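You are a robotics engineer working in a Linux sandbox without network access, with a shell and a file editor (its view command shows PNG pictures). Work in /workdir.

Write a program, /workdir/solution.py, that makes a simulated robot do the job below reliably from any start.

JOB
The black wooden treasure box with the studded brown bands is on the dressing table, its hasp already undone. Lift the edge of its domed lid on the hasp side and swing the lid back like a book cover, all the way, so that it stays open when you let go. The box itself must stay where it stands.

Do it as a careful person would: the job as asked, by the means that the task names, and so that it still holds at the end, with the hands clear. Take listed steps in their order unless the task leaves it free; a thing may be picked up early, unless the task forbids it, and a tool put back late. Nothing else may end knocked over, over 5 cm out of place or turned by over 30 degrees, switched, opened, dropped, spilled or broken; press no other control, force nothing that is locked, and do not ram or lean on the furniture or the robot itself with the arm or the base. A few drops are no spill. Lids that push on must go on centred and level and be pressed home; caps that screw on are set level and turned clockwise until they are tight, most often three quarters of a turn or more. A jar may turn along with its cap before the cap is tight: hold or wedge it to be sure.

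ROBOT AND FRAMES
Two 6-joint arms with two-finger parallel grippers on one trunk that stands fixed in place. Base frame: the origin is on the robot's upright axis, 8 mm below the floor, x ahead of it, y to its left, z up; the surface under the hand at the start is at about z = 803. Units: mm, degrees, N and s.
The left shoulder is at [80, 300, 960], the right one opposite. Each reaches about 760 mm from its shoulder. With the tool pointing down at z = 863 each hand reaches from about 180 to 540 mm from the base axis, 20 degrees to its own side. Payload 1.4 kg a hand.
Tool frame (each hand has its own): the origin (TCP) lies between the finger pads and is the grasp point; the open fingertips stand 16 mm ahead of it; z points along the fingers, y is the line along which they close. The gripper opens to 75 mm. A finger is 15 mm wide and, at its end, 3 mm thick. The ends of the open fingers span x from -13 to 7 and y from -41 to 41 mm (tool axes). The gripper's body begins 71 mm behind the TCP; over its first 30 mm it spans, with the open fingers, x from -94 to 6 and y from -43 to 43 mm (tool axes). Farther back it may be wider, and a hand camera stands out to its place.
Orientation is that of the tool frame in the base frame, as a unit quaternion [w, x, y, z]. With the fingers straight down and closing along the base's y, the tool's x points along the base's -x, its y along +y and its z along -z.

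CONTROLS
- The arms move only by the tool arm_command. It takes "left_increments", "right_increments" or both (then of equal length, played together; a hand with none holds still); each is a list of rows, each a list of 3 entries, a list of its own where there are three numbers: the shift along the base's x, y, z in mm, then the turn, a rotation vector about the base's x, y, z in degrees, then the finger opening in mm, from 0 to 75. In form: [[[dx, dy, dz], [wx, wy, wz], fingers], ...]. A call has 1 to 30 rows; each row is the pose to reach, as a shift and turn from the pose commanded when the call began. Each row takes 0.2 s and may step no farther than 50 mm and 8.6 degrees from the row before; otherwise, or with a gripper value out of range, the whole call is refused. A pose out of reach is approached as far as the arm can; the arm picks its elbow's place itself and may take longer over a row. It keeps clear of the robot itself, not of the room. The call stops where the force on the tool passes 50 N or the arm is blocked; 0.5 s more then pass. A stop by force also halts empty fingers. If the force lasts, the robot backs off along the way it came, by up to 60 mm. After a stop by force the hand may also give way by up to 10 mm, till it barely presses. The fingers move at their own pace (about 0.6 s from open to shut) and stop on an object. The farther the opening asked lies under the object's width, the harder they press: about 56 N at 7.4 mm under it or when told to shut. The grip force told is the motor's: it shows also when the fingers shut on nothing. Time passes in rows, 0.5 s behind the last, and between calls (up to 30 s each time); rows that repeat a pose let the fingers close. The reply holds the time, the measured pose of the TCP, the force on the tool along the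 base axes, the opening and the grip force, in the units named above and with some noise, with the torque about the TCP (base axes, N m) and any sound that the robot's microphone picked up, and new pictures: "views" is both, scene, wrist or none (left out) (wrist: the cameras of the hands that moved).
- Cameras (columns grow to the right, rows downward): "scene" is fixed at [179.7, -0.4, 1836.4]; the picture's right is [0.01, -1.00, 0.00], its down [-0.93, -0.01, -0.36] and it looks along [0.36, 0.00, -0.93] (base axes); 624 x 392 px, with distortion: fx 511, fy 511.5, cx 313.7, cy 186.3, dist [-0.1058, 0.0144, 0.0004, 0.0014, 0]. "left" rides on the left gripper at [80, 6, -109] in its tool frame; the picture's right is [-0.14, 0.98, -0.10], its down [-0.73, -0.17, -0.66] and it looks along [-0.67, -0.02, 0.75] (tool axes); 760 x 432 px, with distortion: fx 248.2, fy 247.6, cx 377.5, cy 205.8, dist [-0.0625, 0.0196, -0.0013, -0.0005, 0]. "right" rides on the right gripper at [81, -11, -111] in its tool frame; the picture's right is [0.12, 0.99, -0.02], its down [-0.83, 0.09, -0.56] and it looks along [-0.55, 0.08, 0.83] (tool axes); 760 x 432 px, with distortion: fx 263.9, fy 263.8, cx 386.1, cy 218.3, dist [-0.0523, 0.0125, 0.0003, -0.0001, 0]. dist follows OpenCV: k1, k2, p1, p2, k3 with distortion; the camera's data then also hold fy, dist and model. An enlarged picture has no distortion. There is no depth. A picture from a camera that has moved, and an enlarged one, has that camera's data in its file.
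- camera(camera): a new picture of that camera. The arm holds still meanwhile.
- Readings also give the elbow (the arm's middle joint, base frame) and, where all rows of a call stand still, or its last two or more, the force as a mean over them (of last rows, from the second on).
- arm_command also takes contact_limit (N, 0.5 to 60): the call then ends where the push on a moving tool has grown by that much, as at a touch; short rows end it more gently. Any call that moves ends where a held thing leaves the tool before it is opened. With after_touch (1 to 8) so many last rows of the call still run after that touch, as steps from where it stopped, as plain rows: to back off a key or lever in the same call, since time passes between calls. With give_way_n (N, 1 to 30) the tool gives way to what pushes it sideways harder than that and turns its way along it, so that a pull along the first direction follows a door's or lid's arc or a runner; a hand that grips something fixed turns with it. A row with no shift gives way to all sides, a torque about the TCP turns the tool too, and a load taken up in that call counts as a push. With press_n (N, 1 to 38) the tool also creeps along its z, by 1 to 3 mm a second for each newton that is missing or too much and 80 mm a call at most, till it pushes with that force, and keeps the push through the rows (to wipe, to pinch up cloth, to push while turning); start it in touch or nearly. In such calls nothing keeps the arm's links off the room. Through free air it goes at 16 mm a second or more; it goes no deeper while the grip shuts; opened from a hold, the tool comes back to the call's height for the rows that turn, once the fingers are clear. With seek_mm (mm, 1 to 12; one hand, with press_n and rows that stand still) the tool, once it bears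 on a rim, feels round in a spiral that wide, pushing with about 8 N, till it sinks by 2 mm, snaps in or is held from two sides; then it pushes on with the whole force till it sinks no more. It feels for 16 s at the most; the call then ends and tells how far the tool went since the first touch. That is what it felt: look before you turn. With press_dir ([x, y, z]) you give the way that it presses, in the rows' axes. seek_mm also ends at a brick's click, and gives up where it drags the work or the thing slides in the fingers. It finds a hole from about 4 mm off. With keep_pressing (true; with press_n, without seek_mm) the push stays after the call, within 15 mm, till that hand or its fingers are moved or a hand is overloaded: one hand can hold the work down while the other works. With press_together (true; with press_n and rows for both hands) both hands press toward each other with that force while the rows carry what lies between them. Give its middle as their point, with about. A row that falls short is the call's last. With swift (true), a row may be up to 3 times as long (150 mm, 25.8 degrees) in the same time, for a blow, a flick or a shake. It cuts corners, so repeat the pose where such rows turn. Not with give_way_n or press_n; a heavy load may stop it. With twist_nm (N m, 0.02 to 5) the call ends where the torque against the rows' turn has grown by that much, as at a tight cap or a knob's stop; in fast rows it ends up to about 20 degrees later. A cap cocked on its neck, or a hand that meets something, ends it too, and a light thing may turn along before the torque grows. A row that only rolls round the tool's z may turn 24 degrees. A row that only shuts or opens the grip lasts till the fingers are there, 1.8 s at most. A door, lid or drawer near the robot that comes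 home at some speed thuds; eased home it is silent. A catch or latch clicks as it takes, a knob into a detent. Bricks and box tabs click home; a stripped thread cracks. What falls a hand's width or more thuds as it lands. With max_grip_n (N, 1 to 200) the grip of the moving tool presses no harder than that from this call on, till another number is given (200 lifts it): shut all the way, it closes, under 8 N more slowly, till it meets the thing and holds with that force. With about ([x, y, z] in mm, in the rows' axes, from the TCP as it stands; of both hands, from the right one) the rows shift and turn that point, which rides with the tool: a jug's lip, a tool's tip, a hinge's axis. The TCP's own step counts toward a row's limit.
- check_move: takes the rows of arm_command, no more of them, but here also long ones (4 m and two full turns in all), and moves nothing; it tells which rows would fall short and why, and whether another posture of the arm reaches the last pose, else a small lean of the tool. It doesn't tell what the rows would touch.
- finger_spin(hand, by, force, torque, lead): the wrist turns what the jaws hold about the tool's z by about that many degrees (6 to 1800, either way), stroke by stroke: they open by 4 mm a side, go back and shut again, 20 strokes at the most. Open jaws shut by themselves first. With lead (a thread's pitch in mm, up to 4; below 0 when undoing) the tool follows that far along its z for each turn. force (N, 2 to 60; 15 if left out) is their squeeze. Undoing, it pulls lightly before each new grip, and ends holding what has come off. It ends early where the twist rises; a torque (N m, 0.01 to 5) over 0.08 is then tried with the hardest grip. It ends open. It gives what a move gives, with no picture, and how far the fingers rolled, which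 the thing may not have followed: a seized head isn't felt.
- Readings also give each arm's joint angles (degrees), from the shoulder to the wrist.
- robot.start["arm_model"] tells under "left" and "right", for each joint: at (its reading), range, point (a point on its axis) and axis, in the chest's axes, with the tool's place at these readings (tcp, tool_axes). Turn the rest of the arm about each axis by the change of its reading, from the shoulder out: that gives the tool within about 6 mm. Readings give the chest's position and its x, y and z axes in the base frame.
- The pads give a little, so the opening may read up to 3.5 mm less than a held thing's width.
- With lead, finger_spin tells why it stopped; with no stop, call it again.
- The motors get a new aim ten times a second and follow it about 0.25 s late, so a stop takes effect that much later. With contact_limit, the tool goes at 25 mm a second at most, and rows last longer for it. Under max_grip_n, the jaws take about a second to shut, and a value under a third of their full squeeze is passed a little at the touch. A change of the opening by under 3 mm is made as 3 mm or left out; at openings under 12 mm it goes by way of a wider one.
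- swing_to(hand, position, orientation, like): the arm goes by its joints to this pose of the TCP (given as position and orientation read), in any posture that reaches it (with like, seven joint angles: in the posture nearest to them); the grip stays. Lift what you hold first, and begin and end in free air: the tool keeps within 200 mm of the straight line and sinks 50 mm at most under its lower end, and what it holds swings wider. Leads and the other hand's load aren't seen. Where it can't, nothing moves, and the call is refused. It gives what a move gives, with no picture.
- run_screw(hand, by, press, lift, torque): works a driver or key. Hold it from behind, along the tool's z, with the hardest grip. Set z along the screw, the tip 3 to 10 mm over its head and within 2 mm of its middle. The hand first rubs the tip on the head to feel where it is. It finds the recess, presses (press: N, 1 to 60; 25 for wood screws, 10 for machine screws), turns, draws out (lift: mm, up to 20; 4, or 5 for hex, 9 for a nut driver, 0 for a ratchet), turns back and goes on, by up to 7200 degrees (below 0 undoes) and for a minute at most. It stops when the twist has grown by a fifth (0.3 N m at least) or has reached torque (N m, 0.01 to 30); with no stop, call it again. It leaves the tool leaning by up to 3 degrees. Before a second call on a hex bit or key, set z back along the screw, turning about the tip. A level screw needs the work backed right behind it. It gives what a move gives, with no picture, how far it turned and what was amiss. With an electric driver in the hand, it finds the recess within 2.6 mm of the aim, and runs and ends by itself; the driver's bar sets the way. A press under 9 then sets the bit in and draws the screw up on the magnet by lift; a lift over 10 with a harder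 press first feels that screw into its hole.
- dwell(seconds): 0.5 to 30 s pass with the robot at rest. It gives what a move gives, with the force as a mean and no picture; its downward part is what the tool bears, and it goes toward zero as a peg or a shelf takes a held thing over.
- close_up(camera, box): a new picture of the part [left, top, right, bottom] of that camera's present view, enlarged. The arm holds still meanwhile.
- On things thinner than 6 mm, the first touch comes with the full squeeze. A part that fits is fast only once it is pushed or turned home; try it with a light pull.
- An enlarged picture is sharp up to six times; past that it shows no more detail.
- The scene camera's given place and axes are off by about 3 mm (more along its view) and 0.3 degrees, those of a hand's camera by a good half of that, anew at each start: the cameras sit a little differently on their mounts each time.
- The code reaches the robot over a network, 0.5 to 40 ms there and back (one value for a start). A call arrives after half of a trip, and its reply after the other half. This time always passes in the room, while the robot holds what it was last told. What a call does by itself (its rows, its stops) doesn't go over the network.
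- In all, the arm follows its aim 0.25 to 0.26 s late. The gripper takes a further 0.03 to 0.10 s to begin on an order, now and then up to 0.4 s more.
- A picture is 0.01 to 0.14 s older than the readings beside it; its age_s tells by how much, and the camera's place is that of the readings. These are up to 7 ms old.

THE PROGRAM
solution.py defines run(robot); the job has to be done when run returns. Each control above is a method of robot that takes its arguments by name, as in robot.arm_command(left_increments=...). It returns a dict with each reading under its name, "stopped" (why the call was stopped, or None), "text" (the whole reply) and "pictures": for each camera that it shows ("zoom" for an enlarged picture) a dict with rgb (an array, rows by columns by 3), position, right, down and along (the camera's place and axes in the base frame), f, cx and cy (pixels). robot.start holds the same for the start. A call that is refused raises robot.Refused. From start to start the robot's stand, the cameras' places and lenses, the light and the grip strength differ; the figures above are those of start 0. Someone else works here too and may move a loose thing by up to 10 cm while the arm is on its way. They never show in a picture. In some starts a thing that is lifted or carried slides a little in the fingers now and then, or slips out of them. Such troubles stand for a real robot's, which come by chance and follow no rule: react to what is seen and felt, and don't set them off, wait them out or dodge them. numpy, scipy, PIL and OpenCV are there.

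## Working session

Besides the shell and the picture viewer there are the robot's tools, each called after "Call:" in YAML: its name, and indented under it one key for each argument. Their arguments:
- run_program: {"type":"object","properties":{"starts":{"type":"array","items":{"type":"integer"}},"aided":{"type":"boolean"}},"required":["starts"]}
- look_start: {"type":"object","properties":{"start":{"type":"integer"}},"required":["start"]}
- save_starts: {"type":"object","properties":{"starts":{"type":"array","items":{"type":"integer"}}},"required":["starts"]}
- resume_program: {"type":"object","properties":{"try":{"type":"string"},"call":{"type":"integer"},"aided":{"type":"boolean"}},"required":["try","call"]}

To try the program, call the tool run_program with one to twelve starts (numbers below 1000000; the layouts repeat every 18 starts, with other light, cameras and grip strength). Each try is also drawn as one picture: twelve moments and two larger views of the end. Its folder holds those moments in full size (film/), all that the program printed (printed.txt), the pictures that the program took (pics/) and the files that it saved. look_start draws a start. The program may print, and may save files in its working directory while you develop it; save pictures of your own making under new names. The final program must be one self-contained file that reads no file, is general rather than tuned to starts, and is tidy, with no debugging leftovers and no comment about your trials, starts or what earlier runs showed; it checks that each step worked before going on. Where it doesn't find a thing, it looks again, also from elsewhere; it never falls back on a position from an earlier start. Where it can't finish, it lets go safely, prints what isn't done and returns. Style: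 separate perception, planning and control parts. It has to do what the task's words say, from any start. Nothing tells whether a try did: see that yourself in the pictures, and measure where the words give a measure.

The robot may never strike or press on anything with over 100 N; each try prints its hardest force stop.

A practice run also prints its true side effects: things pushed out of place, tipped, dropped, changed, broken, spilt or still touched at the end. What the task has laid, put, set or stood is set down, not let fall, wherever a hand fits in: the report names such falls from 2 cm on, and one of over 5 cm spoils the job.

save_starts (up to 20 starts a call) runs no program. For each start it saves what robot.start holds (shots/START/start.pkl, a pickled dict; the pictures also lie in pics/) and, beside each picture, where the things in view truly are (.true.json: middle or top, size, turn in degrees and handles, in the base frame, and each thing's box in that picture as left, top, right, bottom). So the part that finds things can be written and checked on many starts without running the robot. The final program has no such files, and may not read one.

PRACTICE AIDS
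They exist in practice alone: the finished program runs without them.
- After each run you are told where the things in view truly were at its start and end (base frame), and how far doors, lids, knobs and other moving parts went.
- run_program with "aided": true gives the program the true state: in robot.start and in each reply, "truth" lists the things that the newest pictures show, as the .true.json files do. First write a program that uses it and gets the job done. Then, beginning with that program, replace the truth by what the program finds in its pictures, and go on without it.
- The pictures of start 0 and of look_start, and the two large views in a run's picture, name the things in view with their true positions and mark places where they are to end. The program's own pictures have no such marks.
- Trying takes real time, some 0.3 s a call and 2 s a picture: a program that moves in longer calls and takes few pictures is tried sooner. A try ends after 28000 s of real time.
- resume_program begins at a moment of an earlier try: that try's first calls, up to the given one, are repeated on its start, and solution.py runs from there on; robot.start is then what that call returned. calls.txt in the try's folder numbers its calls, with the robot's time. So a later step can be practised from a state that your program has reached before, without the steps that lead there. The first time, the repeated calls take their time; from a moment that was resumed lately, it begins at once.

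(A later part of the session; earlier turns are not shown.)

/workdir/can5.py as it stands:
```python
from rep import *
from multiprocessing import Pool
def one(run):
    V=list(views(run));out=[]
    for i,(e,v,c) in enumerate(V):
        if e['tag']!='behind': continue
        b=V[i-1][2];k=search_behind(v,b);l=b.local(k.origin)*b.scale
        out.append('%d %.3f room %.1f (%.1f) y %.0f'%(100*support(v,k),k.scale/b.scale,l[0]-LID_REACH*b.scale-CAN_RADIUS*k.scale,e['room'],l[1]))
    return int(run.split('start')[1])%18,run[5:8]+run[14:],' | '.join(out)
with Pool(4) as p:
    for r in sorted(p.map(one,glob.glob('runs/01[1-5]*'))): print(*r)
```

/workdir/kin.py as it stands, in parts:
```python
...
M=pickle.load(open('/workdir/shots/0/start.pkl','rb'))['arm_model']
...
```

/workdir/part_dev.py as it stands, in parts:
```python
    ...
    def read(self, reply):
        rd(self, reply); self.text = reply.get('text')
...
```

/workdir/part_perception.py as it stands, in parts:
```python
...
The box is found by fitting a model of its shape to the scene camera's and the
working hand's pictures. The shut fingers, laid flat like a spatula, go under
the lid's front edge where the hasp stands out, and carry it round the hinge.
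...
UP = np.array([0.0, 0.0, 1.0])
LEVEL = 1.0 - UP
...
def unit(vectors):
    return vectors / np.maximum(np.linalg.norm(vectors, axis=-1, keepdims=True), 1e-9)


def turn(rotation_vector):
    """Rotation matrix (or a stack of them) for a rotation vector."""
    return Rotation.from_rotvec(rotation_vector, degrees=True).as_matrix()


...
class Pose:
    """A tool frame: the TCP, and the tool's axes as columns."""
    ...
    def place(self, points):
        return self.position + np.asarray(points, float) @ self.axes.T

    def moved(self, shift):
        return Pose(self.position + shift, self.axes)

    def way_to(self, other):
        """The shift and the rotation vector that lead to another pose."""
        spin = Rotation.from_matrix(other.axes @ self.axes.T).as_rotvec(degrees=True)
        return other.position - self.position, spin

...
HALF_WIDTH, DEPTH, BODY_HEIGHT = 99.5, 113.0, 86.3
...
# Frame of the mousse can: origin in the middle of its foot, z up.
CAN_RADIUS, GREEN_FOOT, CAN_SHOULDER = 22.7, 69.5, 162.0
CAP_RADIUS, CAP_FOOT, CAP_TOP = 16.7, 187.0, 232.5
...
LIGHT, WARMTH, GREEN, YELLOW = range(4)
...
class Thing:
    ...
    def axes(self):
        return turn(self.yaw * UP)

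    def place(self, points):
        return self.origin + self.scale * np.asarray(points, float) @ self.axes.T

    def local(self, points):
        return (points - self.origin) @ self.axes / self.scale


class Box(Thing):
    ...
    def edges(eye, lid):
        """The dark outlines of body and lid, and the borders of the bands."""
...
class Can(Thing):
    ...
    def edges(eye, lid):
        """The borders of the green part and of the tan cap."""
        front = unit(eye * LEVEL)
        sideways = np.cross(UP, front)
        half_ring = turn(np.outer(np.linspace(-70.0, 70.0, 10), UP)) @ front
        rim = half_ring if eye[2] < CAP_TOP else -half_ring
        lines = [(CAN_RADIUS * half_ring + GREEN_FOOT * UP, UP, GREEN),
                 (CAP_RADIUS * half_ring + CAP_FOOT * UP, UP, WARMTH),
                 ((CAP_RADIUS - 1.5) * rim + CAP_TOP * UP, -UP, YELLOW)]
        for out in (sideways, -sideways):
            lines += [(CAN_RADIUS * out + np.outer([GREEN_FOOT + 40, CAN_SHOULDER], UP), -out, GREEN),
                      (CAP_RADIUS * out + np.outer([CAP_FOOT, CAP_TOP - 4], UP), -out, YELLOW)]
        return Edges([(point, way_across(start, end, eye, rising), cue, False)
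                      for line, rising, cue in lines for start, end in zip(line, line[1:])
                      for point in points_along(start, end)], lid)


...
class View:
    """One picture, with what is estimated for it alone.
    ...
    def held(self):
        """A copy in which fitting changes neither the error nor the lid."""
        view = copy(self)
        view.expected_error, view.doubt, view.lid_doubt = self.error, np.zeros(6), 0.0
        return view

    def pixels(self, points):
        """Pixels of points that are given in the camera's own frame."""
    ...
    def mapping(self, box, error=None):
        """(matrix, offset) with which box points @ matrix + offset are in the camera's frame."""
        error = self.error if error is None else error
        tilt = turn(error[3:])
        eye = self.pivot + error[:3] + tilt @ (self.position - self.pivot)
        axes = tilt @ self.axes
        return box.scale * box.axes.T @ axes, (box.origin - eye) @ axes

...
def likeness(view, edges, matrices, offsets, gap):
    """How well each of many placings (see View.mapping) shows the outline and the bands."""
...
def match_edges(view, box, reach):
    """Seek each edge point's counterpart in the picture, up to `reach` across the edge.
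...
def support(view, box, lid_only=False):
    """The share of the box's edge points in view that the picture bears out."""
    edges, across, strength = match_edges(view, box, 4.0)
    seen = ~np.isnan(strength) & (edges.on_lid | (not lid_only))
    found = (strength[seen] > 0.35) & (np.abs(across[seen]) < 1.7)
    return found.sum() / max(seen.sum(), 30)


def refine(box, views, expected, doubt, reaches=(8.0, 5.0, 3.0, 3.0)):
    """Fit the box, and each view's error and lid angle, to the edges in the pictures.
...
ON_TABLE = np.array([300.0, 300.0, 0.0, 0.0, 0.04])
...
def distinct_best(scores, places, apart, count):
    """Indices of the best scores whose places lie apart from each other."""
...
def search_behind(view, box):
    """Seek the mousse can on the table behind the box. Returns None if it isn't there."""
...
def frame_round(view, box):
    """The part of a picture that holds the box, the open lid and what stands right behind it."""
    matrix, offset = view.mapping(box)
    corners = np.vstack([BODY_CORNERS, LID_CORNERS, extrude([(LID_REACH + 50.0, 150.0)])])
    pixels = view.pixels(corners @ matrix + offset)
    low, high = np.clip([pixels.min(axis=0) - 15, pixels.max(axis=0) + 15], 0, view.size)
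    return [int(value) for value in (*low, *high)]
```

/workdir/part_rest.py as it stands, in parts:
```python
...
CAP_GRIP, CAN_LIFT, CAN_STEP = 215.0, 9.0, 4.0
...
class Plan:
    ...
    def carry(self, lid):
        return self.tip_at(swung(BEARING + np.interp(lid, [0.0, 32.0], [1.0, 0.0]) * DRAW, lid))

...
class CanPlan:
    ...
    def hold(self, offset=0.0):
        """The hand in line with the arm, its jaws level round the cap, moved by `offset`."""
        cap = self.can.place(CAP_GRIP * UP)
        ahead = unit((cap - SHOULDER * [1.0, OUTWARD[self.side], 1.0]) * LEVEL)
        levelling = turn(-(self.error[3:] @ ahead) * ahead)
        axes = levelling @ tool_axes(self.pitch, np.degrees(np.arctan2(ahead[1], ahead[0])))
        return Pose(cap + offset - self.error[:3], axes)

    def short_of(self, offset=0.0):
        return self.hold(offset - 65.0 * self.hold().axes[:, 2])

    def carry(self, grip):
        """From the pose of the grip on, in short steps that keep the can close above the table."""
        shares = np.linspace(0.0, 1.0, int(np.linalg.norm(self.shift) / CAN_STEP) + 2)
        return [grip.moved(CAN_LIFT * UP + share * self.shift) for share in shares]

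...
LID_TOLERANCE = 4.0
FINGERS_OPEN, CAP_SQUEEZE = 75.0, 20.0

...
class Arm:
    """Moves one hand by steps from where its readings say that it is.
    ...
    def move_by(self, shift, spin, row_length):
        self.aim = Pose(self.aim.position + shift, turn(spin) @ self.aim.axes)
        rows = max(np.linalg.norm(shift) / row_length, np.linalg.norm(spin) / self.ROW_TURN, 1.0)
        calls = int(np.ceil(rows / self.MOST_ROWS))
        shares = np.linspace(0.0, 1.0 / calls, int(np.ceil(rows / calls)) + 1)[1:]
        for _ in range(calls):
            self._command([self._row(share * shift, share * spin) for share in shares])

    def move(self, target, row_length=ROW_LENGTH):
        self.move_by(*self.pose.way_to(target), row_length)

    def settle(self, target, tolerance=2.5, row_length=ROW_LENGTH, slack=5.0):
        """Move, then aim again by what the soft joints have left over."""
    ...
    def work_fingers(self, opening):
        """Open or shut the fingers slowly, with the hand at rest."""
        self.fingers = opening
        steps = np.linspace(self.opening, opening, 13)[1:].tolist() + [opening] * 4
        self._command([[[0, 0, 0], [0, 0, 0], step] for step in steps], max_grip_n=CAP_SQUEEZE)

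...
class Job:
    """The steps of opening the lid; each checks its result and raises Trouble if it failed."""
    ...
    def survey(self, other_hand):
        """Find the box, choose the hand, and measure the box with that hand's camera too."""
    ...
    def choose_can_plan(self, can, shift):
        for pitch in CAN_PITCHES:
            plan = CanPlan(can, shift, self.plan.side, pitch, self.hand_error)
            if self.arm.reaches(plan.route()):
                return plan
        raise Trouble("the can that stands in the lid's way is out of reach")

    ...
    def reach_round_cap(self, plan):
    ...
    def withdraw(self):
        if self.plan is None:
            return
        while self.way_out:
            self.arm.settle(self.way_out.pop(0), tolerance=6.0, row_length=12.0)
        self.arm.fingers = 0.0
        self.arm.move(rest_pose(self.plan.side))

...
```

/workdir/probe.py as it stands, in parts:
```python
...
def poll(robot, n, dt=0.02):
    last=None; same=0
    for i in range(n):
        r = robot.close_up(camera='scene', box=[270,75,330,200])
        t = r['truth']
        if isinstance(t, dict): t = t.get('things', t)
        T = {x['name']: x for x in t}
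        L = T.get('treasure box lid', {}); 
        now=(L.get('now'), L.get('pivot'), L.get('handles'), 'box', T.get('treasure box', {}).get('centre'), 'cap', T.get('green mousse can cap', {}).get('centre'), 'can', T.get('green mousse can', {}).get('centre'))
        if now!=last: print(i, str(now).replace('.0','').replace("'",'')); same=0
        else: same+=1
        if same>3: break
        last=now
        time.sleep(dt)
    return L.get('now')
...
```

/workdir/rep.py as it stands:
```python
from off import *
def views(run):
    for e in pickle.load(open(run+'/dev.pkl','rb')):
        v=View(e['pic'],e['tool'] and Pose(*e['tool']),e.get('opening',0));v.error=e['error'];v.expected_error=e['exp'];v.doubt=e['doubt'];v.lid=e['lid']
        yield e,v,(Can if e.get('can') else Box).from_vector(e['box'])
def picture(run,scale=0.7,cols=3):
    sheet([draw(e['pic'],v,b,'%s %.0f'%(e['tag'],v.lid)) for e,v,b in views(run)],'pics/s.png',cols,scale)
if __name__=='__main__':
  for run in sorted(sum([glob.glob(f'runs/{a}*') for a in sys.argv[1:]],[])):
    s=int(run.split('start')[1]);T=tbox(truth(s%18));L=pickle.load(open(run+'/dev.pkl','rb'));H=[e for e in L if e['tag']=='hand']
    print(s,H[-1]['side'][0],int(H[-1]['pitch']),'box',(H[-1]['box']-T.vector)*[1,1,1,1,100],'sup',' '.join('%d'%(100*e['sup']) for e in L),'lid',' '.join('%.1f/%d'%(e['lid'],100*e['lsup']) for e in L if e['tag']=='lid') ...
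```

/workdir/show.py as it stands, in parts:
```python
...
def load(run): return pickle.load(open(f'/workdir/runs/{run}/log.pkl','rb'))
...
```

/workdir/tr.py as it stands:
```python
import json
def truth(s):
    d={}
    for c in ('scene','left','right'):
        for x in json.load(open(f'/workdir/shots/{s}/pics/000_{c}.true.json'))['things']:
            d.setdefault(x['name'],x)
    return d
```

```bash
cd /workdir && cat > can6.py <<'E'
from rep import *
import matplotlib; matplotlib.use('Agg')
E
python3 -c "import matplotlib" 2>&1 | tail -1; cat > can6.py <<'E'
from rep import *
for run,j in (('015_start204',0),('015_start204',1),('012_start131',1),('013_start218',1),('015_start202',1)):
    e,v,c=[x for x in views('runs/'+run) if x[0]['tag']=='behind'][j]
    m,o=v.mapping(c);eye=-o@np.linalg.inv(m);f=unit(eye*LEVEL);ring=turn(np.outer(np.linspace(-40,40,9),UP))@f
    zs=np.arange(0,104,4.);px=np.float32(v.pixels((CAN_RADIUS*ring[None]+zs[:,None,None]*UP)@m+o));q=cv2.remap(v.cues,px,None,cv2.INTER_LINEAR).mean(1)
    print(run,j,'%.3f'%c.scale,'eye elev %.0f'%np.degrees(np.arctan2(eye[2],np.hypot(*eye[:2]))))
    for k in range(3): print('  ','LWG'[k],*['%3d'%(10*x) for x in q[:,k]-q[-1,k]])
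print('   z',*['%3d'%z for z in zs])
E
python3 can6.py
```

```text
ModuleNotFoundError: No module named 'matplotlib'
015_start204 0 0.950 eye elev 64
   L  -9 -10 -12 -13 -15 -15 -14 -12  -9  -8  -7  -5  -4  -5  -2  -1   3   4  -1  -6  -5  -2   2  -1  -3   0
   W   4   4   4   3   4   4   6   8   9  10  11  11  12  13  14  15  15  13   7   0  -2   0   2   0  -1   0
   G -12 -11 -11 -10 -10 -10 -10 -10 -11 -11 -12 -12 -13 -13 -14 -15 -15 -13  -7   1   3   0  -2   0   2   0
015_start204 1 0.978 eye elev 64
   L   3   2   0  -4  -4  -2  -2  -3   3   7   7   7   7   8   9   6   7   7   9   9   0  -2  -2   1   4   0
   W   6   5   4   2   1   1   2   7  12  16  17  18  18  18  18  18  18  18  17  14   8   0   0   2   2   0
   G -10 -10  -8  -4  -3  -3  -4  -7 -13 -16 -17 -17 -17 -17 -17 -17 -17 -17 -17 -14  -7   0   1  -2  -3   0
012_start131 1 0.931 eye elev 64
   L  -7  -7  -6  -6  -5   0   3   3   4   4   4   5   5   4   4   5   6   5  -2  -5  -4   0   1  -1  -1   0
   W   2   1   1   2   6  12  16  17  17  18  18  18  18  18  18  18  17  15   8   0  -1   0   1   0   0   0
   G  -3  -1  -2  -3  -6 -12 -15 -16 -17 -17 -17 -17 -17 -17 -17 -17 -17 -14  -7   0   2   0  -2   0   1   0
013_start218 1 1.068 eye elev 62
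   L  -5  -7  -5  -4  -5  -2   4   5   5   6   6   7   6   5   5   5   7   7   0  -5  -5  -2   1  -1  -3   0
   W   0  -1  -1   0   1   5   9  11  12  12  12  12  12  12  12  12  12  10   6   0  -2   0   1   0   0   0
   G  -1   0   1   0  -1  -5  -9 -11 -11 -12 -12 -12 -12 -12 -12 -12 -12 -10  -6   0   3   0  -1   0   1   0
015_start202 1 1.043 eye elev 68
   L  -9  -9  -7  -7  -7  -3   0   1   1   1   2   3   3   2   2   3   4   3  -3  -6  -5  -1   0  -2  -2   0
   W   1   1   1   2   5   9  11  13  14  14  14  15  15  15  14  14  13  11   6   1   0   0   0   0   0   0
   G  -4  -3  -3  -4  -6  -9 -12 -14 -15 -15 -15 -15 -15 -15 -15 -15 -14 -11  -6  -1   0   0   0   0   0   0
   z   0   4   8  12  16  20  24  28  32  36  40  44  48  52  56  60  64  68  72  76  80  84  88  92  96 100
```

```bash
cd /workdir && cat > can7.py <<'E'
from rep import *
for run,j in (('015_start204',1),('012_start131',1)):
    V=list(views('runs/'+run));i=[i for i,x in enumerate(V) if x[0]['tag']=='behind'][j];e,view,c=V[i];box=V[i-1][2]
    view=view.held()
    places = box.place([[x, y, -BODY_HEIGHT] for x in range(130, 260, 4) for y in range(-150, 151, 4)])
    for f in (.94,.97,1,1.03,1.06):
      usual = Can(places.mean(axis=0), box.yaw, box.scale*f)
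      matrix, offset = view.mapping(usual)
      scores = likeness(view, view.edges(usual), matrix, usual.local(places) @ matrix + offset, 5.0)
      for i in distinct_best(scores, places, 10.0, 1):
        k=Can(places[i], box.yaw, usual.scale);print(run,f,'%.2f'%scores[i],k.origin[:2],end='')
        k=refine(k,[view],usual,ON_TABLE);m,o=view.mapping(k);ed,ac,st=match_edges(view,k,5.);print(' ->',k.origin[:2],'%.3f sup %.2f lk %.2f'%(k.scale,support(view,k),likeness(view,ed,m,o[None],2.)[0]))
    print(*['%s%.0f'%('LWGY'[c],a) for c,a in zip(ed.cue,ac)])
E
python3 can7.py
```

```text
015_start204 0.94 0.99 [727.2 -80. ] -> [721.5 -80. ] 0.963 sup 0.71 lk 0.88
015_start204 0.97 0.99 [727.2 -80. ] -> [719.4 -80.1] 0.977 sup 0.73 lk 0.81
015_start204 1 1.00 [727.2 -80. ] -> [720.5 -80.2] 0.970 sup 0.71 lk 0.85
015_start204 1.03 1.00 [723.4 -79.7] -> [719.4 -80. ] 0.978 sup 0.71 lk 0.82
015_start204 1.06 0.98 [719.6 -79.4] -> [719.2 -80. ] 0.979 sup 0.71 lk 0.81
G2 G3 G4 G5 G5 G-4 G4 G4 G4 W-0 W0 W0 W0 W0 W0 W1 W1 W0 Y-0 Y0 Y0 Y0 Y0 Y1 Y0 Y1 Y1 G-0 G-0 G-0 G-1 G-1 G-1 G-1 G0 G1 Y2 Y-3 Y-0 Y-2 Y-0 Y-0 Y-0 G4 G3 G0 G-2 G-2 G-2 G-2 G-2 G-1 Y-0 Y-0 Y-0 Y0 Y-0 Y0 Y0
012_start131 0.94 0.89 [743.9 -24.3] -> [732.6 -24.6] 0.927 sup 0.75 lk 0.93
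012_start131 0.97 0.97 [736.6 -24.7] -> [732.6 -24.5] 0.927 sup 0.76 lk 0.92
012_start131 1 1.00 [733.  -24.9] -> [732.4 -24.5] 0.928 sup 0.75 lk 0.93
012_start131 1.03 1.00 [729.4 -25.1] -> [732.4 -24.6] 0.929 sup 0.75 lk 0.93
012_start131 1.06 1.00 [729.4 -25.1] -> [732.3 -24.6] 0.929 sup 0.75 lk 0.93
G0 G0 G1 G1 G1 G2 G1 G0 G0 W-1 W-0 W-0 W-1 W-0 W-1 W-1 W-0 W-1 Y-3 Y-0 Y-1 Y-0 Y0 Y0 Y0 Y0 Y0 G3 G0 G0 G0 G1 G1 G-2 G-1 G-1 Y-1 Y-2 Y-2 Y-2 Y-2 Y-2 Y-2 G-2 G-2 G-2 G-2 G-2 G-2 G-1 G-2 G-1 Y0 Y0 Y0 Y0 Y-0 Y0 Y0
```

```bash
cd /workdir && python3 - <<'E'
s=open('part_perception.py').read()
s=s.replace("CAN_RADIUS, GREEN_FOOT, CAN_SHOULDER = 22.7, 69.5, 162.0","CAN_RADIUS, CREAM_FOOT, GREEN_FOOT, CAN_SHOULDER = 22.7, 18.0, 69.5, 162.0")
s=s.replace("""        lines = [(CAN_RADIUS * half_ring + GREEN_FOOT * UP, UP, GREEN),
""","""        lines = [(CAN_RADIUS * half_ring + CREAM_FOOT * UP, -UP, GREEN),
                 (CAN_RADIUS * half_ring + GREEN_FOOT * UP, UP, GREEN),
""")
s=s.replace('"""The borders of the green part and of the tan cap."""','"""The borders of the cream band, the green part and the tan cap."""')
open('part_perception.py','w').write(s)
E
cat > part_cantest.py <<'E'


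import pickle as _pk
def _truth(rep):
    t = rep['truth']
    if isinstance(t, dict): t = t.get('things', t)
    return {x['name']: x for x in t}
def _bring(arm, point, place, axes, tol=3.0):
    for _ in range(6):
        if axes is None:
            arm.move_by(place - arm.pose.place(point), np.zeros(3), 4.0)
        else:
            arm.move(Pose(place - axes @ point, axes), 4.0)
        if np.linalg.norm((place - arm.pose.place(point))*[1,1,.7]) < tol: return
def _set_back(job, plan, variant, tr):
    arm = job.arm
    def note(tag):
        T = _truth(job.robot.camera(camera=arm.side))
        tr.append((tag, arm.pose.position, arm.pose.axes, T.get('green mousse can', {}).get('centre'), T.get('green mousse can cap', {}).get('centre')))
    job.reach_round_cap(plan)
    grip, aim = arm.pose, arm.aim
    foot = -CAP_GRIP * plan.can.scale * UP @ grip.axes
    note('open')
    globals()['CAP_SQUEEZE'] = 9.0 if variant == 'C' else 20.0
    arm.work_fingers(0.0); note('grip')
    way = plan.carry(grip)
    for i, pose in enumerate(way):
        if variant == 'A': arm.settle(pose, tolerance=4.0, row_length=4.0, slack=10.0)
        else: _bring(arm, foot, pose.place(foot), None)
        if i == 0: note('up')
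    note('over')
    if variant != 'A':
        for z in (5.0, 1.0):
            _bring(arm, foot, grip.place(foot) + plan.shift + z * UP, None, 2.0)
        note('down')
        arm.move_by(*arm.aim.way_to(aim.moved((arm.pose.position - grip.position) * LEVEL)), row_length=3.0)
    else:
        arm.move_by(*arm.aim.way_to(aim.moved(plan.shift)), row_length=3.0)
    note('relax')
    arm.work_fingers(FINGERS_OPEN); note('free')
    job.way_out[0] = plan.short_of((arm.pose.position - plan.hold().position) * LEVEL)
def run(robot):
    log, moves, pics = [], [], []
    cm = Arm._command
    def command(self, rows, **k):
        try: cm(self, rows, **k)
        finally: moves.append((rows[-1], self.pose.position, self.pose.axes))
    Arm._command = command
    def scu(self, view, box):
        r = self.robot.close_up(camera="scene", box=frame_round(view, box)); pics.append(r['pictures']['zoom']); self.whole = view; self.T = _truth(r)
        return View(pics[-1])
    Job.scene_close_up = scu
    job = Job(robot)
    def look():
        job.survey(False)
        can = search_behind(job.views[0], job.plan.box)
        m, o = job.whole.mapping(can)
        px = job.whole.pixels(np.array([[0, 0, 60.], [0, 0, 230.]]) @ m + o)
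        lo, hi = np.clip([px.min(0) - 10, px.max(0) + 10], 0, job.whole.size)
        T = dict(job.T); T.update(_truth(robot.close_up(camera='scene', box=[int(v) for v in (*lo, *hi)])))
        log.append(dict(tag='look', can=can.vector, box=job.plan.box.vector, T=T, pic=pics[-1], error=job.views[0].error))
        return can
    try:
        home = can = look()
        for variant, d in (('B', 34), ('B', 14), ('C', 34), ('C', 2), ('C', 34), ('B', 2), ('B', 18)):
            shift = (home.origin + d * job.plan.box.axes[:, 0] - can.origin) * LEVEL
            tr = []; n = len(moves)
            log.append(dict(tag='move', variant=variant, shift=shift, tr=tr))
            _set_back(job, job.choose_can_plan(can, shift), variant, tr)
            log[-1]['moves'] = moves[n:]
            job.withdraw()
            can = look()
    except Exception as e:
        print('ended', repr(e))
    finally:
        _pk.dump(log, open('cantest.pkl', 'wb'))
E
cat part_perception.py part_rest.py part_cantest.py > solution.py && python3 -c "import solution"; OMP_NUM_THREADS=1 python3 can5.py
```

```text
2 012128 76 0.966 room -23.8 (-24.1) y 3 | 91 0.965 room 6.4 (6.5) y 1
2 013200 89 0.976 room -25.1 (-25.4) y 4 | 85 0.973 room 10.4 (10.4) y 1
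2 013218 80 0.969 room -24.2 (-24.0) y 3 | 76 0.972 room 10.9 (9.9) y 2
3 013201 88 0.995 room -10.3 (-10.4) y 12 | 86 0.994 room 4.9 (5.5) y 11
4 012112 89 0.967 room -16.1 (-16.5) y 39 | 95 0.966 room 13.1 (12.5) y 49
4 013202 100 0.972 room -16.0 (-16.1) y 38 | 88 0.967 room 15.1 (14.7) y 51
4 014202 97 0.969 room -15.5 (-15.6) y 38 | 94 0.964 room 16.8 (16.5) y 47
4 015202 97 0.968 room -15.6 (-15.7) y 38 | 85 0.964 room 18.0 (18.0) y 48
5 012131 88 1.032 room -6.2 (-5.8) y 23 | 79 1.028 room 23.2 (23.4) y 24
5 013203 89 1.017 room -7.3 (-7.4) y 23 | 86 1.008 room 18.4 (18.1) y 24
6 011114 83 0.987 room -17.5 (-17.6) y 7 | 92 0.988 room 6.8 (7.7) y 2
6 013204 88 0.993 room -19.1 (-19.0) y 7 | 79 0.992 room 6.2 (5.1) y 6
6 015204 86 0.991 room -18.6 (-19.1) y 7 | 76 0.994 room 3.9 (-1.5) y 6 | 82 0.990 room 4.1 (-0.3) y 6
10 015118 97 0.981 room 1.2 (0.9) y 19
11 013209 92 0.946 room -4.4 (-4.3) y -21 | 91 0.947 room 6.6 (6.7) y -18
11 014209 89 0.946 room -4.4 (-4.2) y -21 | 94 0.948 room 6.5 (6.8) y -21
11 015209 89 0.946 room -4.4 (-4.3) y -21 | 92 0.946 room 4.4 (4.9) y -20
14 012140 89 0.999 room -10.8 (-10.8) y 13 | 85 0.996 room 14.3 (14.4) y 9
17 013215 71 1.028 room 34.2 (33.5) y 29
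```

Call:
run_program:
  starts: [202,203,204,218]
  aided: true

```text
start 202: the program ran to its end; ended at 108 s after 94 calls; force stops 0; side effects: mousse tipped; mousse was pushed out of place; treasure lid was not taken as far as it goes; picture: runs/019_start202/film.png
truly, at the start (base frame, mm): treasure box lid middle [567.0, 66.0, 896.0], turned to -0.0 degrees (shut 0.0, open 100.0); speaker play button middle [567.0, 425.0, 824.0], slid to -0.0 (shut 0.0, open 2.0); speaker power button middle [562.0, 453.0, 824.0], slid to -0.0 (shut 0.0, open 2.0); portable radio speaker middle [589.0, 443.0, 802.0], turned -80.0 degrees; charging cable plug middle [497.0, -508.0, 786.0], turned 112.0 degrees; no smoking sign middle [571.0, -463.0, 783.0], turned -89.0 degrees; mascara cap middle [643.0, -384.0, 792.0], turned -63.0 degrees; treasure box hasp middle [480.0, 56.0, 890.0], turned to 100.0 degrees (shut 0.0, open 100.0); white charging cable middle [538.0, -523.0, 786.0]; lilac liner brush middle [676.0, 268.0, 886.0], turned -168.0 degrees; silver mascara middle [667.0, -370.0, 792.0], turned -63.0 degrees; no entry sign middle [596.0, -496.0, 784.0], turned -91.0 degrees; square perfume bottle middle [690.0, 348.0, 922.0], turned -78.0 degrees; treasure box middle [562.0, 66.0, 827.0], turned -84.0 degrees; square perfume bottle cap middle [690.0, 348.0, 968.0], turned -78.0 degrees; charging cable plug middle [561.0, -549.0, 788.0], turned -96.0 degrees
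truly, at the end (base frame, mm): treasure box lid middle [528.0, 55.0, 896.0], turned to -0.0 degrees (shut 0.0, open 100.0); treasure box hasp middle [447.0, 20.0, 890.0], turned to 100.0 degrees (shut 0.0, open 100.0); treasure box middle [523.0, 53.0, 827.0], turned -67.0 degrees; green mousse can cap middle [577.0, 186.0, 806.0], turned -115.0 degrees; charging cable plug middle [497.0, -508.0, 786.0], turned 112.0 degrees; no smoking sign middle [571.0, -463.0, 783.0], turned -89.0 degrees; white charging cable middle [538.0, -523.0, 786.0]; lilac liner brush middle [676.0, 268.0, 886.0], turned -168.0 degrees; mascara cap middle [643.0, -384.0, 792.0], turned -63.0 degrees; speaker play button middle [567.0, 425.0, 824.0], slid to -0.0 (shut 0.0, open 2.0); green mousse can middle [680.0, 138.0, 806.0], turned -115.0 degrees; charging cable plug middle [561.0, -549.0, 788.0], turned -96.0 degrees; no entry sign middle [596.0, -496.0, 784.0], turned -91.0 degrees; round perfume bottle cap middle [721.0, 249.0, 1002.0], turned -88.0 degrees; round perfume bottle middle [721.0, 249.0, 938.0], turned -88.0 degrees; square perfume bottle cap middle [690.0, 348.0, 968.0], turned -78.0 degrees
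truly, parts that move: treasure box lid turns from 0 (shut) to 100 (open) degrees: -0 at the start, -0 to -0 on the way, -0 at the end; speaker play button slides from 0 (shut) to 2 (open) mm: -0 at the start, -0 to -0 on the way, -0 at the end; speaker power button slides from 0 (shut) to 2 (open) mm: -0 at the start, -0 to -0 on the way, -0 at the end; treasure box hasp turns from 0 (shut) to 100 (open) degrees: 100 at the start, 100 to 100 on the way, 100 at the end; curler handle turns from 0 (shut) to 15 (open) degrees: -0 at the start, -0 to -0 on the way, -0 at the end; wide table drawer slides from 0 (shut) to 288 (open) mm: -0 at the start, -0 to -0 on the way, -0 at the end; lotion pump slides from 0 (shut) to 9 (open) mm: -0 at the start, -0 to -0 on the way, -0 at the end; peach perfume bottle spray button slides from 0 (shut) to 4 (open) mm: -0 at the start, -0 to -0 on the way, -0 at the end
ended AttributeError("'NoneType' object has no attribute 'scale'")

start 203: the program ran to its end; ended at 165 s after 131 calls; force stops 0; side effects: mousse tipped; mousse was pushed out of place; treasure box was pushed out of place; treasure lid was not taken as far as it goes; picture: runs/019_start203/film.png
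truly, at the start (base frame, mm): treasure box lid middle [588.0, -54.0, 806.0], turned to -0.0 degrees (shut 0.0, open 100.0); treasure box hasp middle [514.0, -58.0, 800.0], turned to 100.0 degrees (shut 0.0, open 100.0); treasure box middle [584.0, -54.0, 747.0], turned -87.0 degrees; square perfume bottle cap middle [714.0, 192.0, 876.0], turned -82.0 degrees; green mousse can cap middle [705.0, -24.0, 905.0], turned -118.0 degrees; lilac liner brush middle [697.0, 122.0, 803.0], turned -171.0 degrees; round perfume bottle cap middle [736.0, 102.0, 907.0], turned -91.0 degrees; pink body mist cap middle [720.0, 236.0, 899.0], turned -60.0 degrees; square perfume bottle middle [714.0, 192.0, 835.0], turned -82.0 degrees
truly, at the end (base frame, mm): treasure box lid middle [425.0, -41.0, 806.0], turned to -0.0 degrees (shut 0.0, open 100.0); green mousse can cap middle [357.0, -181.0, 730.0], turned -63.0 degrees; green mousse can middle [449.0, -136.0, 731.0], turned -63.0 degrees; treasure box hasp middle [384.0, 21.0, 800.0], turned to 100.0 degrees (shut 0.0, open 100.0); speaker power button middle [604.0, 294.0, 746.0], slid to -0.0 (shut 0.0, open 1.0); speaker play button middle [608.0, 268.0, 746.0], slid to -0.0 (shut 0.0, open 1.0); treasure box middle [423.0, -38.0, 747.0], turned -146.0 degrees; portable radio speaker middle [628.0, 284.0, 727.0], turned -83.0 degrees; charging cable plug middle [494.0, -567.0, 713.0], turned 108.0 degrees; pink body mist cap middle [720.0, 236.0, 899.0], turned -60.0 degrees; no smoking sign middle [563.0, -530.0, 709.0], turned -92.0 degrees; square perfume bottle cap middle [714.0, 192.0, 876.0], turned -82.0 degrees
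truly, parts that move: treasure box lid turns from 0 (shut) to 100 (open) degrees: -0 at the start, -0 to -0 on the way, -0 at the end; treasure box hasp turns from 0 (shut) to 100 (open) degrees: 100 at the start, 100 to 100 on the way, 100 at the end; wide table drawer slides from 0 (shut) to 260 (open) mm: 0 at the start, 0 to 0 on the way, 0 at the end; deodorant spray button slides from 0 (shut) to 3 (open) mm: -0 at the start, -0 to -0 on the way, -0 at the end; lotion pump slides from 0 (shut) to 8 (open) mm: -0 at the start, -0 to -0 on the way, -0 at the end; peach perfume bottle spray button slides from 0 (shut) to 4 (open) mm: -0 at the start, -0 to -0 on the way, -0 at the end; speaker play button slides from 0 (shut) to 1 (open) mm: -0 at the start, -0 to -0 on the way, -0 at the end; speaker power button slides from 0 (shut) to 1 (open) mm: -0 at the start, -0 to -0 on the way, -0 at the end
ended Trouble("the lid's path is out of reach")

start 204: the program ran to its end; ended at 112 s after 89 calls; force stops 0; side effects: mousse tipped; mousse was pushed out of place; treasure lid was not taken as far as it goes; picture: runs/019_start204/film.png
truly, at the start (base frame, mm): treasure box lid middle [588.0, -77.0, 816.0], turned to -0.0 degrees (shut 0.0, open 100.0); treasure box hasp middle [509.0, -71.0, 811.0], turned to 100.0 degrees (shut 0.0, open 100.0); treasure box middle [583.0, -77.0, 755.0], turned -94.0 degrees; green mousse can cap middle [700.0, -77.0, 914.0], turned -82.0 degrees; dry shampoo can cap middle [643.0, -338.0, 806.0], turned -139.0 degrees; roll-on cap middle [660.0, -271.0, 793.0], turned -82.0 degrees
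truly, at the end (base frame, mm): treasure box lid middle [575.0, -76.0, 816.0], turned to -0.0 degrees (shut 0.0, open 100.0); treasure box hasp middle [498.0, -66.0, 811.0], turned to 100.0 degrees (shut 0.0, open 100.0); treasure box middle [571.0, -76.0, 755.0], turned -97.0 degrees; roll-on cap middle [660.0, -271.0, 793.0], turned -82.0 degrees; dry shampoo can cap middle [643.0, -338.0, 806.0], turned -139.0 degrees; roll-on deodorant middle [660.0, -271.0, 758.0], turned -82.0 degrees; green mousse can cap middle [664.0, -210.0, 737.0], turned -31.0 degrees; dry shampoo can middle [643.0, -338.0, 755.0], turned -139.0 degrees; wide table drawer middle [571.0, -165.0, 633.0], slid to -0.0 (shut 0.0, open 264.0); deodorant spray button middle [747.0, -280.0, 885.0], slid to -0.0 (shut 0.0, open 3.0); small face mist cap middle [738.0, -317.0, 808.0], turned -129.0 degrees; sun cream cap middle [752.0, -195.0, 799.0], turned -137.0 degrees; white deodorant can middle [747.0, -280.0, 793.0], turned -127.0 degrees; powder jar lid middle [730.0, -375.0, 832.0], turned -94.0 degrees; green mousse can middle [718.0, -120.0, 737.0], turned -31.0 degrees; powder jar middle [730.0, -375.0, 819.0], turned -94.0 degrees
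truly, parts that move: treasure box lid turns from 0 (shut) to 100 (open) degrees: -0 at the start, -0 to -0 on the way, -0 at the end; treasure box hasp turns from 0 (shut) to 100 (open) degrees: 100 at the start, 100 to 100 on the way, 100 at the end; speaker power button slides from 0 (shut) to 1 (open) mm: -0 at the start, -0 to -0 on the way, -0 at the end; speaker play button slides from 0 (shut) to 1 (open) mm: -0 at the start, -0 to -0 on the way, -0 at the end; wide table drawer slides from 0 (shut) to 264 (open) mm: -0 at the start, -0 to -0 on the way, -0 at the end; deodorant spray button slides from 0 (shut) to 3 (open) mm: -0 at the start, -0 to -0 on the way, -0 at the end; lotion pump slides from 0 (shut) to 8 (open) mm: -0 at the start, -0 to -0 on the way, -0 at the end; peach perfume bottle spray button slides from 0 (shut) to 4 (open) mm: -0 at the start, -0 to -0 on the way, -0 at the end
ended AttributeError("'NoneType' object has no attribute 'scale'")

start 218: the program ran to its end; ended at 169 s after 138 calls; force stops 0; side effects: mousse tipped; treasure box tipped; waste bin tipped; mousse was pushed out of place; waste bin was pushed out of place; treasure box was pushed out of place; picture: runs/019_start218/film.png
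truly, at the start (base frame, mm): treasure box lid middle [534.0, 47.0, 929.0], turned to -0.0 degrees (shut 0.0, open 100.0); mascara cap middle [517.0, -463.0, 824.0], turned -86.0 degrees; no smoking sign middle [447.0, -493.0, 812.0], turned -98.0 degrees; silver mascara middle [547.0, -459.0, 823.0], turned -86.0 degrees; charging cable plug middle [364.0, -526.0, 816.0], turned 102.0 degrees; dry shampoo can middle [616.0, -204.0, 857.0], turned -159.0 degrees; dry shampoo can cap middle [616.0, -204.0, 915.0], turned -159.0 degrees; no entry sign middle [467.0, -530.0, 813.0], turned -100.0 degrees; treasure box hasp middle [444.0, 52.0, 922.0], turned to 100.0 degrees (shut 0.0, open 100.0); white charging cable middle [403.0, -548.0, 815.0]; portable radio speaker middle [622.0, 428.0, 832.0], turned -89.0 degrees; curler handle middle [638.0, -423.0, 923.0], turned to -0.0 degrees (shut 0.0, open 15.0); charging cable plug middle [422.0, -578.0, 817.0], turned -106.0 degrees; eyelash curler middle [646.0, -436.0, 935.0], turned -141.0 degrees; treasure box middle [529.0, 48.0, 858.0], turned -93.0 degrees; lilac liner brush middle [681.0, 234.0, 919.0], turned -177.0 degrees
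truly, at the end (base frame, mm): treasure box lid middle [657.0, 40.0, 34.0], turned to -0.0 degrees (shut 0.0, open 100.0); green mousse can cap middle [333.0, 170.0, 837.0], turned -124.0 degrees; charging cable plug middle [364.0, -526.0, 816.0], turned 102.0 degrees; no smoking sign middle [447.0, -493.0, 812.0], turned -98.0 degrees; mascara cap middle [517.0, -463.0, 824.0], turned -86.0 degrees; green mousse can middle [431.0, 103.0, 837.0], turned -124.0 degrees; white charging cable middle [403.0, -548.0, 815.0]; no entry sign middle [467.0, -530.0, 813.0], turned -100.0 degrees; silver mascara middle [547.0, -459.0, 823.0], turned -86.0 degrees; charging cable plug middle [422.0, -578.0, 817.0], turned -106.0 degrees; speaker play button middle [597.0, 413.0, 854.0], slid to -0.0 (shut 0.0, open 2.0); dry shampoo can cap middle [616.0, -204.0, 915.0], turned -159.0 degrees; speaker power button middle [596.0, 442.0, 854.0], slid to -0.0 (shut 0.0, open 2.0); curler handle middle [638.0, -423.0, 923.0], turned to -0.0 degrees (shut 0.0, open 15.0); dry shampoo can middle [616.0, -204.0, 857.0], turned -159.0 degrees; eyelash curler middle [646.0, -436.0, 935.0], turned -141.0 degrees
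truly, parts that move: treasure box lid turns from 0 (shut) to 100 (open) degrees: -0 at the start, -0 to -0 on the way, -0 at the end; treasure box hasp turns from 0 (shut) to 100 (open) degrees: 100 at the start, 100 to 100 on the way, 100 at the end; curler handle turns from 0 (shut) to 15 (open) degrees: -0 at the start, -0 to -0 on the way, -0 at the end; speaker play button slides from 0 (shut) to 2 (open) mm: -0 at the start, -0 to -0 on the way, -0 at the end; speaker power button slides from 0 (shut) to 2 (open) mm: -0 at the start, -0 to -0 on the way, -0 at the end; lotion pump slides from 0 (shut) to 10 (open) mm: -0 at the start, -0 to -0 on the way, -0 at the end; peach perfume bottle spray button slides from 0 (shut) to 4 (open) mm: -0 at the start, -0 to -0 on the way, -0 at the end
ended Trouble('no camera shows the shut box')
```

```bash
cd /workdir && cat old/part_perception_015.py old/part_rest_014.py > solution.py; cat > ct.py <<'E'
from rep import *
for run in sorted(sum([glob.glob(f'runs/{a}*') for a in sys.argv[1:]],[])):
    L=pickle.load(open(run+'/cantest.pkl','rb'));print(run)
    for e in L:
        if e['tag']=='look':
            T=e['T'];c=T.get('green mousse can',{});print(' look est',e['can'][:3],'%.3f'%e['can'][4],'true',c.get('centre'),c.get('size'),'box',e['box'][:4])
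        else:
            print(' move',e['variant'],e['shift'][:2]);t0=e['tr'][0];foot=-215*UP@t0[2];r0=t0[1]+t0[2]@foot;f0=None
            for tag,p,A,can,cap in e['tr']:
                s=''
                if can and cap:
                    can,cap=np.array(can),np.array(cap);f=can+(can-cap)*0.9;f0=f if f0 is None else f0;s='true foot %s lean %s'%((f-f0).round(),(cap-can)[:2])
                print('   %5s hand'%tag,(p-t0[1]).round(),'foot',(p+A@foot-r0).round(),s)
E
python3 ct.py 019_start218 019_start204; tail -30 runs/019_start204/calls.txt | awk '{printf "%s %s; ", $2, $4}'
```

```text
runs/019_start204
 look est [702.6 -76.3 714.8] 0.948 true [700.0, -77.0, 809.0] [45.0, 45.0, 190.0] box [535.4 -70.9 797.2  -4.2]
 move B [33.9 -2.5]
    open hand [0. 0. 0.] foot [0. 0. 0.] true foot [0. 0. 0.] lean [0. 0.]
    grip hand [1. 1. 2.] foot [1. 1. 2.] true foot [ 0. -1.  2.] lean [ 0. -1.]
      up hand [10.  4.  9.] foot [1. 0. 9.] true foot [-0. -1.  7.] lean [5. 1.]
    over hand [36. -0.  8.] foot [35. -2.  8.] true foot [25.  2.  2.] lean [ 2. -1.]
    down hand [37.  1.  3.] foot [41.  1.  3.] true foot [32.  1.  2.] lean [ 1. -1.]
   relax hand [-92. -39. -43.] foot [-79. -37. -43.] true foot [48.  8. 15.] lean [-71. -25.]
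    free hand [-99. -39. -54.] foot [-96. -40. -54.] true foot [67. 38. 22.] lean [-54. -90.]
runs/019_start218
 look est [659.   45.7 811.6] 1.056 true None None box [471.1  52.7 905.9  -3.1]
 move B [34.  -1.8]
    open hand [0. 0. 0.] foot [0. 0. 0.] true foot [0. 0. 0.] lean [0. 0.]
    grip hand [ 1.  1. -2.] foot [ 1.  1. -2.] true foot [ 1. -0.  0.] lean [-1. -1.]
      up hand [16. -6.  1.] foot [-5.  3.  2.] true foot [-4.  2.  1.] lean [10. -6.]
    over hand [28. -2.  0.] foot [13.  3.  1.] true foot [18. -4.  1.] lean [ 5. -2.]
    down hand [33. -1. -0.] foot [23.  1. -0.] true foot [27. -5.  0.] lean [ 3. -1.]
   relax hand [-327.   79.  -88.] foot [-286.   47.  -82.] true foot [-154.    7.   18.] lean [-89.  38.]
    free hand [-330.   82.  -93.] foot [-290.   52.  -87.] true foot [-140.   -1.   24.] lean [-98.  67.]
66.3 arm_command; 68.4 arm_command; 69.1 arm_command; 69.1 camera; 69.8 arm_command; 71.3 arm_command; 72.7 arm_command; 74.2 arm_command; 75.1 arm_command; 76.0 arm_command; 76.7 arm_command; 77.4 arm_command; 77.4 camera; 83.1 arm_command; 88.8 arm_command; 88.8 camera; 92.5 arm_command; 92.6 camera; 94.9 arm_command; 98.2 arm_command; 100.5 arm_command; 101.4 arm_command; 102.4 arm_command; 102.4 camera; 108.1 close_up; 108.1 check_move; 110.2 arm_command; 111.2 dwell; 111.2 camera; 111.9 check_move; 
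```

View /workdir/runs/019_start218/film.png

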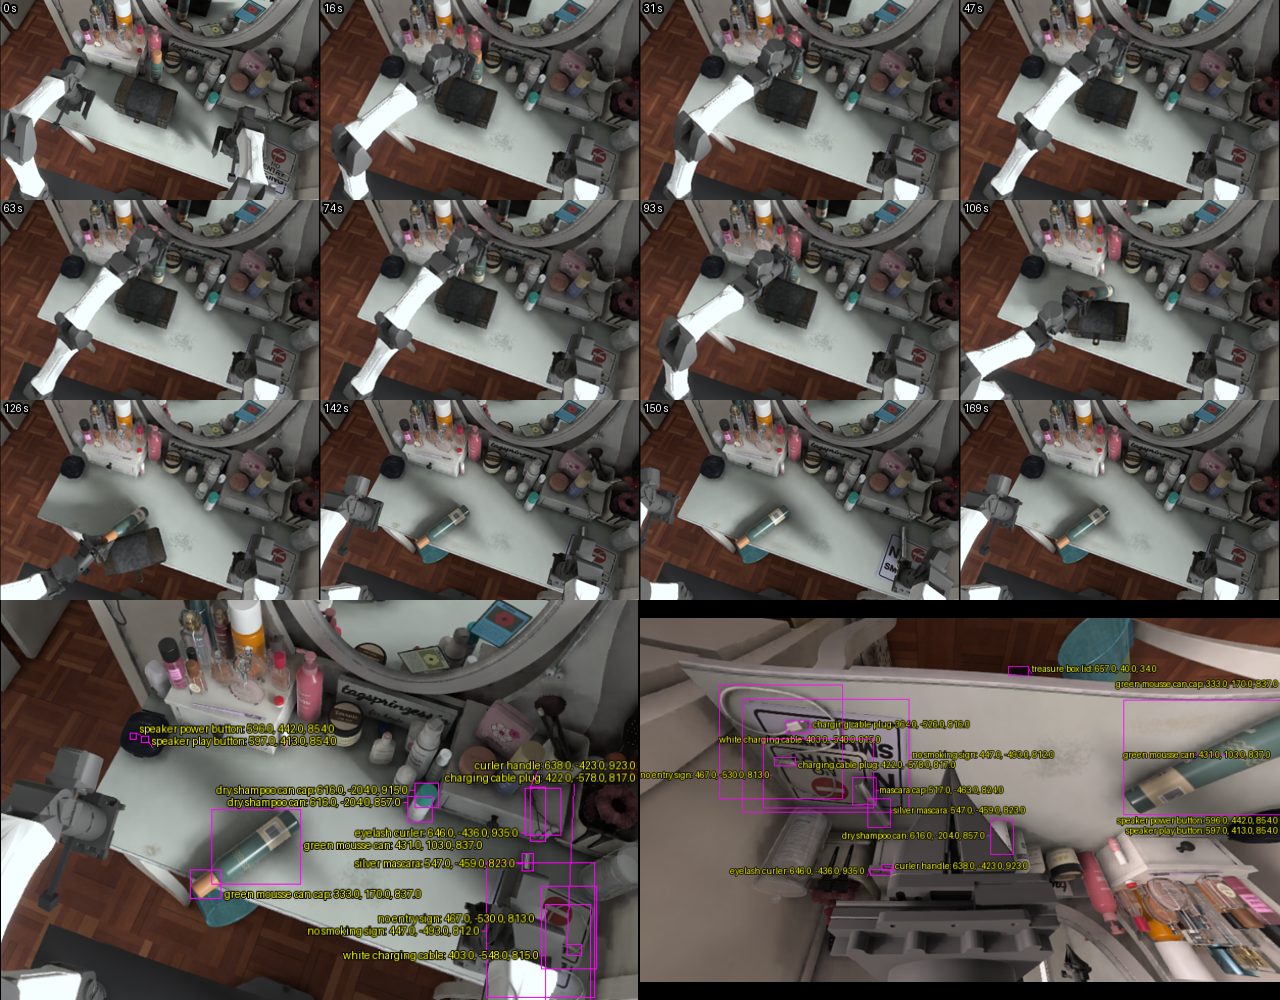

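```bash
cd /workdir && python3 - <<'E'
from rep import *
import collections
C=collections.Counter()
for run in sorted(glob.glob('runs/01[1-5]*')):
    for m in pickle.load(open(run+'/moves.pkl','rb')):
        for l in m[5].split('\n'):
            if not l.startswith(('time_s','left_','right_','chest')): C[(run[5:],l[:150])]+=1
for k,v in list(C.items())[:12]: print(k,v)
for r in ('019_start204','019_start218'):
    e=[e for e in pickle.load(open(f'runs/{r}/cantest.pkl','rb')) if e['tag']=='move'][0];M=e['moves']
    a=[i for i,m in enumerate(M) if m[0][0]==[0,0,0]][0];S=np.cumsum([m[0][0] for m in M[a:]],0);P=np.array([m[1]-M[a][1] for m in M[a:]]);W=np.array([Pose(*M[a][1:]).way_to(Pose(*m[1:]))[1] for m in M[a:]])
    print(r,M[a][1],'pitch %.0f'%np.degrees(np.arcsin(-M[a][2][2,2])))
    for n,X in (('aim x',S[:,0]),('got x',P[:,0]),('aim z',S[:,2]),('got z',P[:,2]),('got wy',W[:,1])): print('%6s'%n,*['%3d'%round(x) for x in X[:34]])
E
cat kin.py; cat reach.py | head -30
```

```text
('011_start114', "left joints allow a turn about the tool's z of: [120.0, -130.0]") 2
('011_start114', "right joints allow a turn about the tool's z of: [130.0, -120.0]") 4
('011_start114', "right joints allow a turn about the tool's z of: [100.0, -140.0]") 4
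('011_start114', "right joints allow a turn about the tool's z of: [120.0, -110.0]") 17
('011_start114', "right joints allow a turn about the tool's z of: [120.0, -120.0]") 7
('011_start114', "right joints allow a turn about the tool's z of: [170.0, -40.0]") 2
('011_start114', "right joints allow a turn about the tool's z of: [190.0, -40.0]") 8
('011_start114', "right joints allow a turn about the tool's z of: [200.0, -40.0]") 9
('011_start114', "right joints allow a turn about the tool's z of: [200.0, -30.0]") 22
('012_start112', "left joints allow a turn about the tool's z of: [120.0, -130.0]") 4
('012_start112', "right joints allow a turn about the tool's z of: [130.0, -120.0]") 2
('012_start112', "left joints allow a turn about the tool's z of: [140.0, -100.0]") 4
019_start204 [708.1 -68.8 934. ] pitch 24
 aim x   0  -1  -2   3  15  17  21  26  29  32  28  33  36  41  44  50  58  64  70  75  81  88  94 102 112 120 131 147 158 166 158 164 175 177
 got x   0   0  -2  -4  10  12  15  20  24  29  24  28  26  28  26  26  28  28  29  29  29  29  30  28  30  28  26  29  32  37  27  28  34  37
 aim z   0   7  14  21  25  25  24  24  24  26  26  29  29  27  28  30  37  41  44  46  48  53  57  60  60  61  62  72  78  82  63  69  73  74
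 got z   0   0   1   3   7   8   7   7   5   6   4   8   9   6   5   0   4   3   6   5   2   3   4   7   6   6  -3   1   3  26   1   3   6   6
got wy   0   0   1   3   3   3   3   3   3   2   2   2   3   3   3   3   3   3   2   3   3   3   2   3   3   3   4   3   2  -1   0   1   1   0
019_start218 [ 656.8   45.8 1034.5] pitch 24
 aim x   0   0   4  13  22  29  35  45  55  66  76  83  90 100 109 117 127 136 146 159 172 185 199 212 225 242 259 276 292 309 325 345 366 385
 got x   0  -2   0   7  14  14  14  14  14  14  17  16  17  17  18  17  17  17  17  17  17  18  17  18  18  18  18  18  18  18  18  18  18  18
 aim z   0  11  21  29  36  43  49  56  63  70  76  84  91  99 107 114 121 127 134 140 147 153 161 168 176 184 191 199 206 214 222 229 237 244
 got z   0   1   2   3   3   3   3   3   2   2   2   2   2   2   2   3   3   3   3   3   3   2   2   2   2   2   2   2   2   2   2   2   2   2
got wy   0   1   3   4   5   5   5   5   5   5   5   5   5   5   5   5   5   5   5   5   5   5   5   5   5   5   5   5   5   5   5   5   5   5
import numpy as np, pickle
from scipy.spatial.transform import Rotation as Rot
from scipy.optimize import least_squares
np.set_printoptions(suppress=True,precision=1,linewidth=200)
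M=pickle.load(open('/workdir/shots/0/start.pkl','rb'))['arm_model']
def fk(side,q):
    m=M[side];R=np.eye(3);t=np.zeros(3);pts=[]
    for i in range(7):
        a=np.array(m['axis'][i]);p=np.array(m['point'][i])
        pts.append(R@p+t+[0,0,960])
        if not a.any(): continue
        r=Rot.from_rotvec(a/np.linalg.norm(a)*np.radians(q[i]-m['at'][i])).as_matrix()
        t=R@(p-r@p)+t;R=R@r
    return R@np.array(m['tcp'])+t+[0,0,960],R@np.array(m['tool_axes']).T,np.array(pts)
def ik(side,p,R,q0=None):
    m=M[side];idx=[0,1,3,4,5,6];rg=np.array(m['range'])[idx]
    def full(x):
        q=np.zeros(7);q[idx]=x;return q
    def f(x):
        a,b,_=fk(side,full(x));return np.r_[a-p,200*Rot.from_matrix(b@R.T).as_rotvec()]
    x0=np.array(m['at'] if q0 is None else q0)[idx]
    r=least_squares(f,np.clip(x0,rg[:,0]+.1,rg[:,1]-.1),bounds=(rg[:,0],rg[:,1]))
    return full(r.x),np.linalg.norm(r.fun)
DOWN=np.diag([-1.,1,-1])
def ori(pitch,yaw=0,roll=0):
    "pitch: degrees below level"
    return Rot.from_euler('ZY',[yaw,pitch-90],degrees=True).as_matrix()@DOWN@Rot.from_euler('z',roll,degrees=True).as_matrix()
if __name__=='__main__':
    for p in ([385,90,880],[400,0,900],[530,0,760],[400,0,780]):
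        for pitch,yaw,roll in ((25,0,0),(25,-20,0),(15,0,0),(25,-20,90),(25,-20,-90),(25,0,90),(25,0,-90)):
            q,e=ik('left',np.array(p,float),ori(pitch,yaw,roll));print(p,pitch,yaw,roll,q,round(e,1))
    for p in ([690,0,890],[640,0,1020],[560,90,1020]):
        for pitch,yaw,roll in ((45,0,0),(60,0,0),(45,-20,0),(70,-20,90),(70,-20,-90)):
            q,e=ik('left',np.array(p,float),ori(pitch,yaw,roll));print(p,pitch,yaw,roll,q,round(e,1))
from kin import *
from tr import truth
for s in range(18):
    d=truth(s);P=np.array(d['treasure box lid']['pivot']);H=np.array(d['treasure box hasp']['pivot'])
    f=P-H;f[2]=0;k=np.linalg.norm(f)/119.3;f/=np.linalg.norm(f);yaw=np.degrees(np.arctan2(f[1],f[0]))
    sg=1 if H[1]>0 else -1;side='left' if sg>0 else 'right'
    out=[]
    for r,a in ((195,-3),(137,60),(137,103)):
        R=ori(15,yaw-12*sg,90*sg);a=np.radians(a)
        p=P-f*r*k*np.cos(a)+np.array([0,0,1])*r*k*np.sin(a)-R@[-3,0,16]
        q,e=ik(side,p,R);out.append(f'{q[[1,3,4,5,6]].round()} {e:.0f}')
    can=d.get('green mousse can')
    print(s,side,*out, can and (round((np.array(can['centre'])-P)@f-can['size'][0]/2),round(k,2)))
```

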